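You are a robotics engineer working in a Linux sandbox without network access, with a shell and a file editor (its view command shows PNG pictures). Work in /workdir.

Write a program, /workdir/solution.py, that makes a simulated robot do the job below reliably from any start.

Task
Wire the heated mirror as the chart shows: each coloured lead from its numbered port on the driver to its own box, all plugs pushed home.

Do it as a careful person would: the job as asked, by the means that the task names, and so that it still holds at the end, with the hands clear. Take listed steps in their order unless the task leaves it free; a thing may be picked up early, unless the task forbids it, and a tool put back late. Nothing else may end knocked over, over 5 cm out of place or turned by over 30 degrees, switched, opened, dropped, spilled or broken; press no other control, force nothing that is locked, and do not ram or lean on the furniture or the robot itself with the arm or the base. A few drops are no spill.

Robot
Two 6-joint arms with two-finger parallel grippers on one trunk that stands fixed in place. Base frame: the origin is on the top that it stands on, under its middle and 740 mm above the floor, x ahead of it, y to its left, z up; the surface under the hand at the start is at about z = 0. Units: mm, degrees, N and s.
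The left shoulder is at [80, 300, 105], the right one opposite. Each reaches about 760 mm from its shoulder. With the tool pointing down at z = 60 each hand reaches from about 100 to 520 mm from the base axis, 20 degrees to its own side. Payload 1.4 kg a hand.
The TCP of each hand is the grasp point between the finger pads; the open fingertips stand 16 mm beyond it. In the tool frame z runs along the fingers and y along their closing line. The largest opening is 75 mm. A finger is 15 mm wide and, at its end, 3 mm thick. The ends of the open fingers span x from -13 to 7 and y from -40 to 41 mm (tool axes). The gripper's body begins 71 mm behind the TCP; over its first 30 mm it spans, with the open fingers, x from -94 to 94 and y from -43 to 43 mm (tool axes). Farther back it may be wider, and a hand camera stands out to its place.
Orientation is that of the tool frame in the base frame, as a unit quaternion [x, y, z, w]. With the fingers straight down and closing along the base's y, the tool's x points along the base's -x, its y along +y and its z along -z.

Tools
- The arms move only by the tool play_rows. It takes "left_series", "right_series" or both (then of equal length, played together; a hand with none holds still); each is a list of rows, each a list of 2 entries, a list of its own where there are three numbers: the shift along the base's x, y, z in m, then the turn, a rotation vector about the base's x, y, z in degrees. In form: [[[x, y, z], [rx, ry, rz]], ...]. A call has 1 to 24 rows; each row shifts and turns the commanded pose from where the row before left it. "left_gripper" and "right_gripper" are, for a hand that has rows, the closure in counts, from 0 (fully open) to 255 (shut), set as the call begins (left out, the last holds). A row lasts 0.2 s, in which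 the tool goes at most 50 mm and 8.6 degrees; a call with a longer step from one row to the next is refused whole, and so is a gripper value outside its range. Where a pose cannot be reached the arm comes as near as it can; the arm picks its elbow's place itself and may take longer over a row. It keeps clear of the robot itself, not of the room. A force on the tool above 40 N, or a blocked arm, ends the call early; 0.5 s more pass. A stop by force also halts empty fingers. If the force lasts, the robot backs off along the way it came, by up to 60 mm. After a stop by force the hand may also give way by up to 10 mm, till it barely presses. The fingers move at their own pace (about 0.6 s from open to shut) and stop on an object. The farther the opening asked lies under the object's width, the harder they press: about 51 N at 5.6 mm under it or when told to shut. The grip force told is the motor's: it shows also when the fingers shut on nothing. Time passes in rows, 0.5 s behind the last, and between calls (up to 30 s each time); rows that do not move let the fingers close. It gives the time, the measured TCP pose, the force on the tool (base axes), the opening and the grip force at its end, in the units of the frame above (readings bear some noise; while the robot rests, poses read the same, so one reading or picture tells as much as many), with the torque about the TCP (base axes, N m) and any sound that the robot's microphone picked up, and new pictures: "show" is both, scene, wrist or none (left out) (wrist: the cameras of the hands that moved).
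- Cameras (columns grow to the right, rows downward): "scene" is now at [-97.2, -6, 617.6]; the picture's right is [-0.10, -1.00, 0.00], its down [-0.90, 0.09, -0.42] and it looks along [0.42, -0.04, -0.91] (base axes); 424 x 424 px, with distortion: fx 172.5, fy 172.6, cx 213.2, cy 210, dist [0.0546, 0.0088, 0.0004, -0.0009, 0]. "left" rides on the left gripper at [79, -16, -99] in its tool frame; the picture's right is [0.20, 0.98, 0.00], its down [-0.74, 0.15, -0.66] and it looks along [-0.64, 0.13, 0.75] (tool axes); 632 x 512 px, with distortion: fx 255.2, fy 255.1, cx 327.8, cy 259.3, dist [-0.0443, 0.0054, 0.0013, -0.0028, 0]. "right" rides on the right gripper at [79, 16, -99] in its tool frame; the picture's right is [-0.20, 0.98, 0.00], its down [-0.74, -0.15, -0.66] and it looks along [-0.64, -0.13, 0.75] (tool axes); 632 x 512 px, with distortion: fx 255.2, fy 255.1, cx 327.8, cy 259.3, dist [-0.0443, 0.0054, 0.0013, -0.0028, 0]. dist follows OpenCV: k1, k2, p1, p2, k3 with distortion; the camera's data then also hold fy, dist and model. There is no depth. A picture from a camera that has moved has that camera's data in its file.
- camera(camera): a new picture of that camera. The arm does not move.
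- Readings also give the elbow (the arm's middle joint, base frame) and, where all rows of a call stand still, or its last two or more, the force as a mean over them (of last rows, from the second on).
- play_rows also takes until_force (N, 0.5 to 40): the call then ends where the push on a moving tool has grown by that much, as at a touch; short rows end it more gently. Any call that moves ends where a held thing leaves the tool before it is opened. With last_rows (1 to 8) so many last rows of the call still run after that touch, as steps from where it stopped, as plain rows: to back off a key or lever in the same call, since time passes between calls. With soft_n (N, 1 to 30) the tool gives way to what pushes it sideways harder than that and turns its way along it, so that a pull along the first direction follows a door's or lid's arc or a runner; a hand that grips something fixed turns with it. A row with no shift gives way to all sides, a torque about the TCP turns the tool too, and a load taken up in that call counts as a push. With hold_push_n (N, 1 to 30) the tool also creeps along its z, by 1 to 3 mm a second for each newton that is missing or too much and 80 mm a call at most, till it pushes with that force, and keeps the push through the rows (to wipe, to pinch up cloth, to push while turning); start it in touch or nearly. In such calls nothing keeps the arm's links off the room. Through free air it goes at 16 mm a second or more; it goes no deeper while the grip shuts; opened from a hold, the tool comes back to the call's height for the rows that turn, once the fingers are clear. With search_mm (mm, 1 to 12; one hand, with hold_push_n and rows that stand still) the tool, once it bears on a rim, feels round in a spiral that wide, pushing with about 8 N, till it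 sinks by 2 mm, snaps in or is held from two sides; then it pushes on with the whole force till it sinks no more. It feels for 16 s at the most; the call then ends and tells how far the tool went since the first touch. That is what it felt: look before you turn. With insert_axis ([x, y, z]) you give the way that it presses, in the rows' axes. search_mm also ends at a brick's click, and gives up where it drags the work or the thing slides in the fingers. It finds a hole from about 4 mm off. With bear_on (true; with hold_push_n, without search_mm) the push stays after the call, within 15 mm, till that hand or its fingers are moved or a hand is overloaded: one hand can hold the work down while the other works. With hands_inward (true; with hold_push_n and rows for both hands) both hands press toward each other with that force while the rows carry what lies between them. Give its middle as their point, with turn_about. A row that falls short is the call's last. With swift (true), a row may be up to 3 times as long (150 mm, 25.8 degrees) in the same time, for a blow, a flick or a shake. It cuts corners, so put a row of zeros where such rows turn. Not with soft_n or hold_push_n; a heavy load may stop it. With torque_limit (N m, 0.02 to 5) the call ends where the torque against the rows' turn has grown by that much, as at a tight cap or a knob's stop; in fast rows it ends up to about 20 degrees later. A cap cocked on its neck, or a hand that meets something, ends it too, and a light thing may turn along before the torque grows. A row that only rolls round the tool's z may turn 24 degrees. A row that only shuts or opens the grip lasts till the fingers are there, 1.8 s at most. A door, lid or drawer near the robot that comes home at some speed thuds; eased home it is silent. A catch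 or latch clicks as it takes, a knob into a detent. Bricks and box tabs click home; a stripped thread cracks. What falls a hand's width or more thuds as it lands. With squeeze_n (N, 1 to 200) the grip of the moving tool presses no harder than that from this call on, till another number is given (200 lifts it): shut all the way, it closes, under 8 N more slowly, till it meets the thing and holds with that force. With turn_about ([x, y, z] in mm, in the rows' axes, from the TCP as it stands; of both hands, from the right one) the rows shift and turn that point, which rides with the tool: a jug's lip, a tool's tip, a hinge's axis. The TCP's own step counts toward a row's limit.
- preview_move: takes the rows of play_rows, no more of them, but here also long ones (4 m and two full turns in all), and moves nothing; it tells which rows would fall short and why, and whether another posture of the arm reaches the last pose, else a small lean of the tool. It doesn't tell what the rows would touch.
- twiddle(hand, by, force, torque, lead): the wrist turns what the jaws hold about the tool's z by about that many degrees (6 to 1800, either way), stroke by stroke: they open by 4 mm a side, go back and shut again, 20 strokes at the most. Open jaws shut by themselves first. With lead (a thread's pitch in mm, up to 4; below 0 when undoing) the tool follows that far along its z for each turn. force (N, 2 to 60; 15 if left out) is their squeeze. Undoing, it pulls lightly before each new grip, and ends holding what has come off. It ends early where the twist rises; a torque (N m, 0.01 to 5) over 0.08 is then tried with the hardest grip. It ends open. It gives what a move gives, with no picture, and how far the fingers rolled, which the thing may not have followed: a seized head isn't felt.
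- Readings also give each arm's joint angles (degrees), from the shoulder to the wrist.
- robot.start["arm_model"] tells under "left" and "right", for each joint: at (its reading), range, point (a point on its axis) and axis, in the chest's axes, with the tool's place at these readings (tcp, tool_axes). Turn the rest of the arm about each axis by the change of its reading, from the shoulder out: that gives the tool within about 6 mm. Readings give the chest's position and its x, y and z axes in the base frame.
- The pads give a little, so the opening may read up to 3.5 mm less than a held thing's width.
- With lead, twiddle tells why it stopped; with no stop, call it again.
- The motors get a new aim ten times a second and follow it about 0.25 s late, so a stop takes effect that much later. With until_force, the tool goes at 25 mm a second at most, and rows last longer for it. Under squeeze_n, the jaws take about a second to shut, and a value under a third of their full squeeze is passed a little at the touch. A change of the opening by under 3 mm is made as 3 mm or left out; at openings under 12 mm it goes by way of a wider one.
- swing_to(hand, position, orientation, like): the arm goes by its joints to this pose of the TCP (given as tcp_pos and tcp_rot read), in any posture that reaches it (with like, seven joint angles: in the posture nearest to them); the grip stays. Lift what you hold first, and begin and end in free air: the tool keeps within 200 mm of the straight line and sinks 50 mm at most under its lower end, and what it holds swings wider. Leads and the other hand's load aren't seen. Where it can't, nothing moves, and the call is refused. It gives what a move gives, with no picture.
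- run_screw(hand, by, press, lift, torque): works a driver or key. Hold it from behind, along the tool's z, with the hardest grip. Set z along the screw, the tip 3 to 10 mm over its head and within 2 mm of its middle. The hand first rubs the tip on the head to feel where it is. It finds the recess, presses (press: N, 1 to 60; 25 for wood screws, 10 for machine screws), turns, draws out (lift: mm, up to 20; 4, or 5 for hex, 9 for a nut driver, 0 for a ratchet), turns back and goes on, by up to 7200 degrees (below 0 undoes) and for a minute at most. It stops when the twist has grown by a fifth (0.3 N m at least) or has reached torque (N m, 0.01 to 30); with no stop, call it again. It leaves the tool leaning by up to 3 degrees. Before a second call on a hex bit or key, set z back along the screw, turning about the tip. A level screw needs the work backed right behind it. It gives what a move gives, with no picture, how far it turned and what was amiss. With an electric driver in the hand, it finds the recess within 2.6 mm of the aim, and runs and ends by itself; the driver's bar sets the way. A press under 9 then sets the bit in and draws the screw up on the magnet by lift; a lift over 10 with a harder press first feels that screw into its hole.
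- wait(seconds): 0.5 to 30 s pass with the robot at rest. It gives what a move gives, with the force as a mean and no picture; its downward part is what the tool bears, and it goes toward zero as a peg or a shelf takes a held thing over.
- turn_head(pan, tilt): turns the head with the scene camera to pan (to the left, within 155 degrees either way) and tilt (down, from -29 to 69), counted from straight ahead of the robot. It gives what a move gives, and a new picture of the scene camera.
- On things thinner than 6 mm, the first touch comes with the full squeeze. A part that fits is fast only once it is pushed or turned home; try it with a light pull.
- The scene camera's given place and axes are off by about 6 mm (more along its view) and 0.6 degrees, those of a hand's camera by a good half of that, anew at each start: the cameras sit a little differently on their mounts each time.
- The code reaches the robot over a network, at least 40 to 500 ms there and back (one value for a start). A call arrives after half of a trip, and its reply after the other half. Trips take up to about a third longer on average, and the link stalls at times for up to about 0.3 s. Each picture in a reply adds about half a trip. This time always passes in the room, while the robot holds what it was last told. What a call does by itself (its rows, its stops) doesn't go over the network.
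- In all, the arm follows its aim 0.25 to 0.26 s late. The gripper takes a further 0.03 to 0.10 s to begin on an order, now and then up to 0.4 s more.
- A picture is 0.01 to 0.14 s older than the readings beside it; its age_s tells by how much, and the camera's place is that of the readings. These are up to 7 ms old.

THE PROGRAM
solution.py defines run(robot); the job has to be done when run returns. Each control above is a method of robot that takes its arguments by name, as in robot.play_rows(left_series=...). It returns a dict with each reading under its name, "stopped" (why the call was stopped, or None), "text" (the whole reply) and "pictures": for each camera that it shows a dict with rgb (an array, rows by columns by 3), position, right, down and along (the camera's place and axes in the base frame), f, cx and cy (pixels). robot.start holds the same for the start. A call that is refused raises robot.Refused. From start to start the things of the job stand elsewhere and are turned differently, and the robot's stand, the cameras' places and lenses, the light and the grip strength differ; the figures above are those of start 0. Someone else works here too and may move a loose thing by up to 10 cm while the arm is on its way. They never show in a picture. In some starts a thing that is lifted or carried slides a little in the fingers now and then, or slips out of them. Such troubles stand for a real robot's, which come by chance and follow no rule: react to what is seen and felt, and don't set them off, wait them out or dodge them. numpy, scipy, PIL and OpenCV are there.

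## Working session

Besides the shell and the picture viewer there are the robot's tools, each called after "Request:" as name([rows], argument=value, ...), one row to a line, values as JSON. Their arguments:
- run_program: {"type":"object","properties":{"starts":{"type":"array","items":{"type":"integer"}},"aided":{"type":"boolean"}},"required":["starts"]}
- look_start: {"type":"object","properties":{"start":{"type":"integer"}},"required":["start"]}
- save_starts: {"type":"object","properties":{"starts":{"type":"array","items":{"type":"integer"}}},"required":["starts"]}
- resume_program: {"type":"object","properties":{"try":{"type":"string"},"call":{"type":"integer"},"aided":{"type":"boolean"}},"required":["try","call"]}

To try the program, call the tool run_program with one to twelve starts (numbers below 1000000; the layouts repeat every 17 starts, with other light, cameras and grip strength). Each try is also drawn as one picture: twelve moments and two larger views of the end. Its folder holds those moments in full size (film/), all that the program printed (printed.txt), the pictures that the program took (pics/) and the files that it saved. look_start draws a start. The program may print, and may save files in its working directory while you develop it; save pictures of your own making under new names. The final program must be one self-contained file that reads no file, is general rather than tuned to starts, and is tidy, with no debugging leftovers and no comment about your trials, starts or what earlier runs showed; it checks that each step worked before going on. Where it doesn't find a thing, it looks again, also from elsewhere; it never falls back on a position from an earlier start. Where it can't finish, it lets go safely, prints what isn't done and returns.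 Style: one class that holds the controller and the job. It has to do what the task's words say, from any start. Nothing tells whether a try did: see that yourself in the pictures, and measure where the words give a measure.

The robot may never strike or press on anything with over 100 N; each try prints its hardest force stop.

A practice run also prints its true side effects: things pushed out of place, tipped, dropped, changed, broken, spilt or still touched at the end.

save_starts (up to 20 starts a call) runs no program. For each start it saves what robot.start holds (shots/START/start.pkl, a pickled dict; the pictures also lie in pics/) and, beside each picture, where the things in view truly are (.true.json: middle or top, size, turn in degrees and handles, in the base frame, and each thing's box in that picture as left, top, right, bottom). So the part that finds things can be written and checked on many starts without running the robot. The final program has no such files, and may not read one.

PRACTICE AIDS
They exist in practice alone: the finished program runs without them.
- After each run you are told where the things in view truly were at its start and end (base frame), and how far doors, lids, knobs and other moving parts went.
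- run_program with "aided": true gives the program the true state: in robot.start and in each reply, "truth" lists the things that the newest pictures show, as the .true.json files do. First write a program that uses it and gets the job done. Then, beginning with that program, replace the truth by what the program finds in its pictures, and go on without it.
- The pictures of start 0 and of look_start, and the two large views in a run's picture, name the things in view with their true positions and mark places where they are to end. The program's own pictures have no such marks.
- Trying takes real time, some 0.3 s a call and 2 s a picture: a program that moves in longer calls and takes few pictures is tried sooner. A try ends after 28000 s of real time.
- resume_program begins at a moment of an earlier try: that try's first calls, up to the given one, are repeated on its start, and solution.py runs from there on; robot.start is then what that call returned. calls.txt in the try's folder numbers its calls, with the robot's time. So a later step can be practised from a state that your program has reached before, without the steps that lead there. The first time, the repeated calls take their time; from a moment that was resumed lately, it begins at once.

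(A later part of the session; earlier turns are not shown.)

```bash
        """The tool's pose that puts the held plug at this pose in the mirror's frame."""
        return self.mirror @ pose @ inv(self.held.pose)

    def slide(self, distance, pace):
        """Moves the held plug along its pin."""
        self.go(self.held.hand, self.held_plug() @ shifted(distance) @ inv(self.held.pose), pace=pace)

    def release(self, hand):
        if self.held:
            self.last_seen[self.held.colour] = self.held_plug()[:3, 3]
        self.held = None
        self.work_fingers(hand, OPEN)
        self.go(hand, self.eased(hand, self.tool(hand) @ shifted(z=-55)), pace=20.0)

    def lay(self):
        """Lays the held plug on the glass, coming in along its pin so that the cord trails."""
        hand, spot = self.held.hand, self.held.move.spot
        self.travel(hand, self.holding(spot @ shifted(-20, 0, 50)), pace=22.0)
        self.watch()
        self.go(hand, self.holding(spot @ shifted(-12, 0, 10)), pace=15.0)
        self.watch((0, 13))
        self.go(hand, self.holding(spot @ shifted(z=0.3)), pace=5.0)
        self.release(hand)

    def put_down(self):
        """Lets go of the held plug where it is if its pin sticks in a socket, else on the glass."""
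        if self.gap(self.held.hand) < 10.5 or self.socket_with(self.held_plug(), self.held.colour):
            self.release(self.held.hand)
        else:
            if box_distance(moved(inv(self.mirror) @ self.held_plug(), [PIN_ROOT])) < 10:
                self.slide(-10, 6.0)
            self.lay()

    # ---- plugging in

    def line_up(self, seat, offset):
        """Brings the pin's tip up to the hole along its axis. The joints stick and slip, so it looks at each step."""
        hand, pin = self.held.hand, PIN_LENGTH[self.held.colour]
        away = 13.0
        for step in range(12):
            self.go(hand, self.holding(seat @ shifted(-pin - away, *offset)), pace=4.0)
            tip = moved(inv(seat) @ self.watch((0, 13)), (BODY[0] + pin, 0, 0)) - (BODY[0], *offset)
            miss = norm(tip[1:])
            if tip[0] > -4 and miss < 0.7 + 0.1 * step:
                return True
            away = max(2.0, 0.5 * -tip[0]) if miss < 2.5 or tip[0] < -6 else 7.0
        return False

    def push_paths(self, force, shares, touches, bracing):
        """The aims of both hands while one pushes along the pin and the other, from these joints, holds against it.

        The aims lead the soft arms by just so much that the wrists stay as they are.
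        """
        hand, point = self.held.hand, moved(self.held.pose, PIN_ROOT)
        pushes = np.outer(shares, force * (self.read_pose(hand) @ self.held.pose)[:3, 0])
        pushing = tool_pose(hand, loaded(hand, self.read_joints(hand), point, pushes))
        pushing[:, :3, 3] += 6 * pushes / force
        holding = loaded(OTHER[hand], bracing, FINGERTIP, holding_force(pushes, np.array(touches)[:, None]))
        return {hand: list(pushing), OTHER[hand]: list(tool_pose(OTHER[hand], holding))}

    def brace(self, name):
        """Sets the free hand's shut fingers on the glass where they can hold the mirror against the push."""
        hand, other = self.held.hand, OTHER[self.held.hand]
        braces = self.braces(other, name)
        costs = self.brace_costs(braces, hand, self.read_joints(hand), moved(self.held.pose, PIN_ROOT),
                                 self.held_plug()[:3, 0])
        for index in np.argsort(costs)[:30]:
            pose = inv(self.mirror) @ braces.poses[index]
            way = self.arch(other, self.mirror @ shifted(z=25) @ pose, 130.0)
            path = self.route(other, (*way, self.mirror @ pose), 40.0)
            path = [path[i] for i in np.linspace(0, len(path) - 1, 16).astype(int)]
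            loads = self.push_paths(PUSHES[-1] + 1, (0.25, 0.5, 0.75, 1), (1, 1, 1, 1), joints_for(other, path[-1]))
            if self.within_reach({hand: [self.read_pose(hand)] * len(path) + loads[hand], other: path + loads[other]}):
                self.go(other, *way, closure=SHUT)
                self.look(other)
                self.go(other, self.mirror @ shifted(z=-3) @ pose, pace=7.0)
                return
        raise Setback('the free hand cannot hold the mirror')

    def push(self, force):
        """One firm push along the pin, let up again at once."""
        shares = np.interp(range(25), (2, 11, 13, 22), (0, 1, 1, 0))
        touches = np.interp(range(25), (0, 2, 22, 24), (0, 1, 1, 0))
        paths = self.push_paths(force, shares, touches, self.read_joints(OTHER[self.held.hand]))
        if not self.within_reach(paths):
            raise Setback('the arms have no room to push')
        self.call('play_rows', **{hand + '_series': rows_along(path) for hand, path in paths.items()})

    def drive_home(self, seat):
        """Pushes ever harder till the plug snaps home. Gives up if the pin has missed the hole."""
        for force in PUSHES:
            if 'snap' not in self.sounds:
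                self.push(force)
            if 'snap' in self.sounds:
                return True
            short = -(inv(seat) @ self.watch((13, 39)))[0, 3]
            if short > PIN_LENGTH[self.held.colour] - 2.5 or not self.held.secure:
                return False
        return short < 2.0

    def insert(self, name):
        """Takes the held plug to its socket and pushes it home. If that fails, it is still held."""
        held, braced = self.held, False
        seat = seat_of(name) @ turned(x=held.move.lean)
        stuck = self.socket_with(self.held_plug(), held.colour)
        if not stuck:
            before = seat @ shifted(-PIN_LENGTH[held.colour] - 22)
            self.travel(held.hand, self.holding(shifted(z=40) @ before), pace=22.0)
            self.watch()
            if not held.secure:
                return False
            self.go(held.hand, self.holding(before), pace=15.0)
            self.watch((0, 13))
        for offset in ((0, 0), (0, -1.8), (0, 1.8)):
            if not stuck and not (self.line_up(seat, offset) and held.secure):
                break
            self.sounds = ''
            self.slide(2 if stuck else 8, 2.0)
            if not braced:
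                self.brace(name)
                braced = True
            if self.drive_home(seat):
                return True
            self.slide(-16, 4.0)
            stuck = self.socket_with(self.mirror @ self.watch((0, 13)), held.colour)
            if stuck:
                break
        return False

    # ---- the job itself

    def advance(self, colour, name):
        """Moves a loose plug of a lead a step on: into its socket, or to where a better grip can take it."""
        plug = self.seek(colour)
        self.origins.setdefault(colour, plug[:3, 3])
        self.last_seen[colour] = plug[:3, 3]
        name = self.socket_with(plug, colour) or name
        move = min(self.plan(colour, plug, name), key=lambda move: move.cost)
        for _ in range(3):
            if np.isinf(move.cost):
                raise Setback(f'no hand can take the {colour} plug where it lies')
            self.travel(move.hand, shifted(z=60) @ plug @ move.grip, closure=OPEN)
            view = self.look_at_mirror(move.hand) if self.on_glass(plug[:3, 3]) else self.look(move.hand, ())
            expected, plug = plug, self.follow(view, colour, plug, 40)
            if plug is None:
                return
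            moves = self.plan(colour, plug, name)
            move, best = moves[move.index], min(moves, key=lambda move: move.cost)
            if move.cost < best.cost + 0.5 and expected[:3, 0] @ plug[:3, 0] > 0.8:
                break
            move = best
        else:
            return
        if not self.take(colour, plug, move):
            return
        if move.ends and self.insert(name):
            self.seated[name] = colour
            self.release(move.hand)
            self.expect_other_end(colour, name)
        else:
            self.failures[name, move.index] = self.failures.get((name, move.index), 0) + move.ends
            self.put_down()

    def expect_other_end(self, colour, name):
        """The lead's other plug has stayed where the lead lay, or has been drawn along as far as the cord needs."""
        tail = moved(self.mirror @ seat_of(name), (-50, 0, 0))
        way = self.origins[colour] - tail
        self.last_seen[colour] = tail + way * min(1.0, (CORD_LENGTH - 20) / norm(way))

    def recover(self):
        """Puts down what is held and takes both hands away, as far as each of these steps is possible."""
        for step in (lambda: self.held and self.put_down(), lambda: self.held and self.release(self.held.hand),
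                     lambda: self.park('left'), lambda: self.park('right')):
            try:
                step()
            except Setback as setback:
                print(f'Setback: {setback}')

    def wire(self, colour):
        setbacks = 0
        for _ in range(20):
            names = [name for name in self.wiring[colour] if name not in self.seated]
            if not names or setbacks > 5:
                return
            try:
                self.advance(colour, names[0])
            except Setback as setback:
                print(f'Setback: {setback}')
                setbacks += 1
                self.recover()

    def run(self):
        self.find_wiring()
        scene = self.find_mirror()
        self.last_seen = {colour: place for colour in COLOURS for place in spot_plugs(scene, colour)[:1]}
        self.order = sorted(COLOURS, key=lambda colour: norm(self.last_seen.get(colour, (0, 2000))[:2] - self.mirror[:2, 3]))
        self.finish()

    def finish(self):
        for colour in self.order:
            self.wire(colour)
        for hand in SIDES:
            self.park(hand)
        print('Home:', self.seated)
EOF
cat > dev.py <<'EOF'


import pickle, time as _time, traceback
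np.set_printoptions(precision=1, suppress=True, linewidth=200)
def p6(T): return np.r_[T[:3,3],Rotation.from_matrix(T[:3,:3]).as_euler('xyz',degrees=True)]
class Dev(MirrorWirer):
    def __init__(s,robot):
        super().__init__(robot); s.n=0; s.looks=[]; s.snaps={}; s.truth=robot.start.get('truth',[]); s.t0=_time.time(); s.ref=np.eye(4); s.npv=0
    def say(s,*a):
        with open('trace.txt','a') as f: print('%3d %4.0f'%(s.n,s.state['time']),*a,file=f)
    def call(s,name,**k):
        try: o=super().call(name,**k)
        except Setback as e: s.say('REFUSED',e); raise
        s.n+=1
        if o.get('truth'): s.truth=o['truth']
        if o.get('pictures'): s.pic=o['pictures']
        if o.get('stopped'): s.say('STOP',o['stopped'][:160])
        if o.get('heard'): s.say('HEARD',o['heard'])
        odd=[l for l in o.get('text','').split('\n') if l.strip() and not l.startswith(('right_','left_','right joints','left joints','chest','head','time','stop','heard','picture','scene'))]
        if odd and name=='play_rows': s.say('TEXT',str(odd)[:300])
        if name=='preview_move' and 'short' in o['text']: s.say('    preview',re.sub(r'row [\d, ]+\(','(',o['text'].replace('\n',' '))[:110])
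        if name=='turn_head': s.looks.append(dict(n=s.n,hand='scene',pic=s.packed('scene')))
        return o
    def packed(s,c):
        pic=dict(s.pic[c]); pic['rgb']=cv2.imencode('.jpg',pic['rgb'],[cv2.IMWRITE_JPEG_QUALITY,97,cv2.IMWRITE_JPEG_SAMPLING_FACTOR,cv2.IMWRITE_JPEG_SAMPLING_FACTOR_444])[1]; return pic
    def true(s,name,near=None):
        T=[t for t in s.truth if t['name']==name]
        if near is not None: T=sorted(T,key=lambda t:norm(np.array(t['centre'])-near))[:1]
        return [(*map(int,t['centre']),t.get('yaw'),t.get('tilt')) for t in T]
    def look(s,hand,spread=(13,)):
        b=s.tool(hand); v=super().look(hand,spread); s.view=v
        s.say('    look',hand[0],'%d %.2f'%(v.fit.good,v.fit.share) if spread else '-','' if v.registered else 'NOREG','corr',p6(inv(b)@s.tool(hand)),'F',s.state[hand+'_force'],'gap',s.gap(hand))
        s.looks.append(dict(n=s.n,hand=hand,pic=s.packed(hand),camera=v.camera,mirror=s.mirror,tic=s.tool_in_camera[hand],gap=s.gap(hand),reg=v.registered,truth=s.truth,held=dict(vars(s.held)) if s.held else None,seated=dict(s.seated),state={k:x for k,x in s.state.items() if k not in('pictures','truth','text')}))
        return v
    def follow(s,view,colour,expected,within):
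        p=super().follow(view,colour,expected,within);s.say('   plug',p6(p),s.true(colour+' plug',p[:3,3])) if p is not None else s.say('LOST',colour,p6(expected),s.true(colour+' plug'));return p
    def seek(s,colour):
        n=s.n;p=super().seek(colour);s.say('  seek',colour,'calls',s.n-n,p6(inv(s.mirror)@p)[[0,1,2,4,5]],s.true(colour+' plug',p[:3,3]));return p
    def fit_held(s,view):
        f=super().fit_held(view);s.heldtxt='none' if f is None else str(p6(f)[[0,1,2,4]]);return f
    def watch(s,spreads=None):
        p=super().watch(spreads);T=s.true(s.held.colour+' plug',(s.mirror@p)[:3,3]);M=[t for t in s.truth if t['name']=='heated mirror'];tr=''
        if M: s.M=flat_pose(*M[0]['centre'][:2],0,M[0]['yaw']+90)
        if T and hasattr(s,'M'): tr=moved(inv(s.M@s.ref),T[0][:3])
        s.say('   at',p6(inv(s.ref)@p),'true',tr,T[0][4] if T else '','held',s.heldtxt,'' if s.held.secure else 'INSECURE %s'%moved(inv(s.held.pose),FINGERTIP),'' if s.view.registered else 'NOREG');return p
    def advance(s,colour,name):
        s.snaps[s.n]=pickle.dumps({k:v for k,v in vars(s).items() if k in KEEP});s.say('ADVANCE',colour,name);super().advance(colour,name)
    def push(s,force):
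        super().push(force);s.say('   push',force,s.sounds)
    def brace(s,name):
        n=s.n;super().brace(name);h=OTHER[s.held.hand];s.say('   braced',h,moved(inv(s.mirror)@s.tool(h),FINGERTIP),'tilt %.0f'%np.degrees(np.arccos(-s.tool(h)[2,2])),'calls',s.n-n)
    def depth_in(s,view,colour,name):
        d=super().depth_in(view,colour,name)
        if d is not None or name in s.seated: s.say('   depth',colour,name,d and round(d,1))
        return d
    def plan(s,colour,plug,name):
        M=super().plan(colour,plug,name);i=int(np.argmin([m.cost for m in M]));m=M[i]
        s.say(' plan',colour,name,'from',p6(inv(s.mirror)@plug)[[0,1,5]],np.array([x.cost for x in M]),i,('END lean %d'%m.lean) if m.ends else p6(m.spot)[[0,1,5]]);return M
    def lay(s):
        s.ref=s.held.move.spot;s.say('LAY',s.held.colour,s.held.hand,s.held.move.index,p6(s.ref)[[0,1,5]]);super().lay()
    def insert(s,name):
        m=s.held.move;s.ref=seat_of(name)@turned(x=m.lean);s.say('INSERT',s.held.colour,s.held.hand,m.index,name,'lean',m.lean,'mirror',s.estimate[12:],s.true('heated mirror'));r=super().insert(name);s.say('SEATED' if r else 'FAILED',name,s.estimate[12:]);return r
    def recover(s):
        import sys;s.say('SETBACK',sys.exc_info()[1]);s.backs=getattr(s,'backs',0)+1
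        if s.backs>MAXBACK or s.n>MAXCALLS: raise RuntimeError('too many setbacks')
        super().recover()
    def save(s):
        s.say('END',len(s.seated),'real %.0f s cpu %.0f'%(_time.time()-s.t0,_time.process_time()));pickle.dump(s.looks,open('looks.pkl','wb'));pickle.dump(s.snaps,open('snaps.pkl','wb'))
import re
KEEP=('estimate','covariance','residual','tool_in_camera','held','wiring','origins','last_seen','failures','seated','cords','order')
RESUME=None;MAXBACK=4;MAXCALLS=900
def run(robot):
    s=Dev(robot)
    try:
        if RESUME:
            vars(s).update(pickle.loads(pickle.load(open('/workdir/runs/%s/snaps.pkl'%RESUME[0],'rb'))[RESUME[1]]));s.n=RESUME[1];s.finish()
        else: s.run()
    except Exception: s.say('CRASH',traceback.format_exc()[-700:].replace('\n',' | '));print('CRASH',traceback.format_exc()[-80:])
    finally:s.save()
EOF
./mk.sh
cat > t26.py <<'EOF'
# offline check of the planner over all layouts
import json,glob,time,sys
exec(open('solution.py').read())
class R:
    start={}
    class Refused(Exception):pass
q=np.array([10,20,100,50,10,30.]);import old_a;assert np.allclose(old_a.tool_pose('left',q),tool_pose('left',q))
assert np.allclose(old_a.loaded('left',q,FINGERTIP,np.array([3,4,5.]))-q,(loaded('left',q,FINGERTIP,np.array([3,4,5.]))-q))
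for st in range(17):
    T=[t for f in glob.glob(f'shots/{st}/pics/*.true.json') for t in (lambda j:j if isinstance(j,list) else j.get('things',[]))(json.load(open(f)))]
    M=[t for t in T if t['name']=='heated mirror'][0]
    s=MirrorWirer(R);s.estimate[12:]=[*M['centre'][:2],M['yaw']+90];out=[];t0=time.time()
    for name in SOCKETS:
        c,l=s.endings(name);i=c.argmin();out.append('%s%d/%+d %.1f'%(GRIPS[i].hand[0],i%4,l[i],c[i]))
    print(st,s.estimate[12:],' | '.join(out),'%.1fs'%(time.time()-t0))
EOF
ls shots/0 shots/0/pics | head; python3 t26.py
```

```text
shots/0:
pics
start.pkl

shots/0/pics:
000_left.json
000_left.png
000_left.true.json
000_right.json
000_right.png
0 [288. -26. -11.] l0/+0 0.4 | l0/+0 0.3 | r0/+0 0.5 | r0/+0 0.4 | l0/+0 0.4 | r0/+0 0.3 | l3/+0 0.3 | l0/+20 2.8 1.2s
1 [ 294. -132.    1.] r0/+0 0.6 | r0/+0 0.3 | r0/+0 0.3 | r0/+0 0.4 | l0/+0 0.7 | r0/+0 0.4 | l3/+0 0.3 | r3/-20 0.6 0.7sTraceback (most recent call last):
  File "/workdir/t26.py", line 11, in <module>
    M=[t for t in T if t['name']=='heated mirror'][0]
      ~~~~~~~~~~~~~~~~~~~~~~~~~~~~~~~~~~~~~~~~~~~~^^^
IndexError: list index out of range
```

```bash
cd /workdir && ls && wc -l part_a.py part_b.py dev.py && cat mk.sh tr.sh t26.py
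```

```text
ba.py
ba0.pkl
ba1.pkl
ba2.pkl
cam.py
dev.py
devbase.py
dv.py
e1.py
e2.py
e3.py
e4.py
e5.py
e6.py
e7.py
kin.py
mk.sh
old_a.py
old_b.py
part_a.py
part_a_old.py
part_b.py
pics
poses0.pkl
reg.py
runs
sheet.py
shots
show.py
solution.py
start0
t1.py
t10.py
t11.py
t12.py
t13.py
t14.py
t15.py
t16.py
t17.py
t18.py
t19.py
t2.py
t20.py
t21.py
t22.py
t23.py
t24.py
t25.py
t26.py
t3.py
t4.py
t5.py
t6.py
t7.py
t8.py
t9.py
tr.sh
v
views12.pkl
  636 part_a.py
  735 part_b.py
   79 dev.py
 1450 total
#!/bin/bash
cat part_a.py part_b.py dev.py "$@" > solution.py
python3 -c "import ast;ast.parse(open('solution.py').read())"
#!/bin/bash
# tr.sh run from to : terse trace
awk -v a=${2:-0} -v b=${3:-9999} '$1>=a && $1<=b' runs/$1*/trace.txt | grep -v "${4:- look \| plug \[\|ADVANCE}" | sed -E 's/\[ +/[/g; s/ +/ /g; s/ brace \[.*//; s/ \[\(.*//; s/\. / /g' | cut -c1-150
# offline check of the planner over all layouts
import json,glob,time,sys
exec(open('solution.py').read())
class R:
    start={}
    class Refused(Exception):pass
q=np.array([10,20,100,50,10,30.]);import old_a;assert np.allclose(old_a.tool_pose('left',q),tool_pose('left',q))
assert np.allclose(old_a.loaded('left',q,FINGERTIP,np.array([3,4,5.]))-q,(loaded('left',q,FINGERTIP,np.array([3,4,5.]))-q))
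for st in range(17):
    T=[t for f in glob.glob(f'shots/{st}/pics/*.true.json') for t in (lambda j:j if isinstance(j,list) else j.get('things',[]))(json.load(open(f)))]
    M=[t for t in T if t['name']=='heated mirror'][0]
    s=MirrorWirer(R);s.estimate[12:]=[*M['centre'][:2],M['yaw']+90];out=[];t0=time.time()
    for name in SOCKETS:
        c,l=s.endings(name);i=c.argmin();out.append('%s%d/%+d %.1f'%(GRIPS[i].hand[0],i%4,l[i],c[i]))
    print(st,s.estimate[12:],' | '.join(out),'%.1fs'%(time.time()-t0))
```

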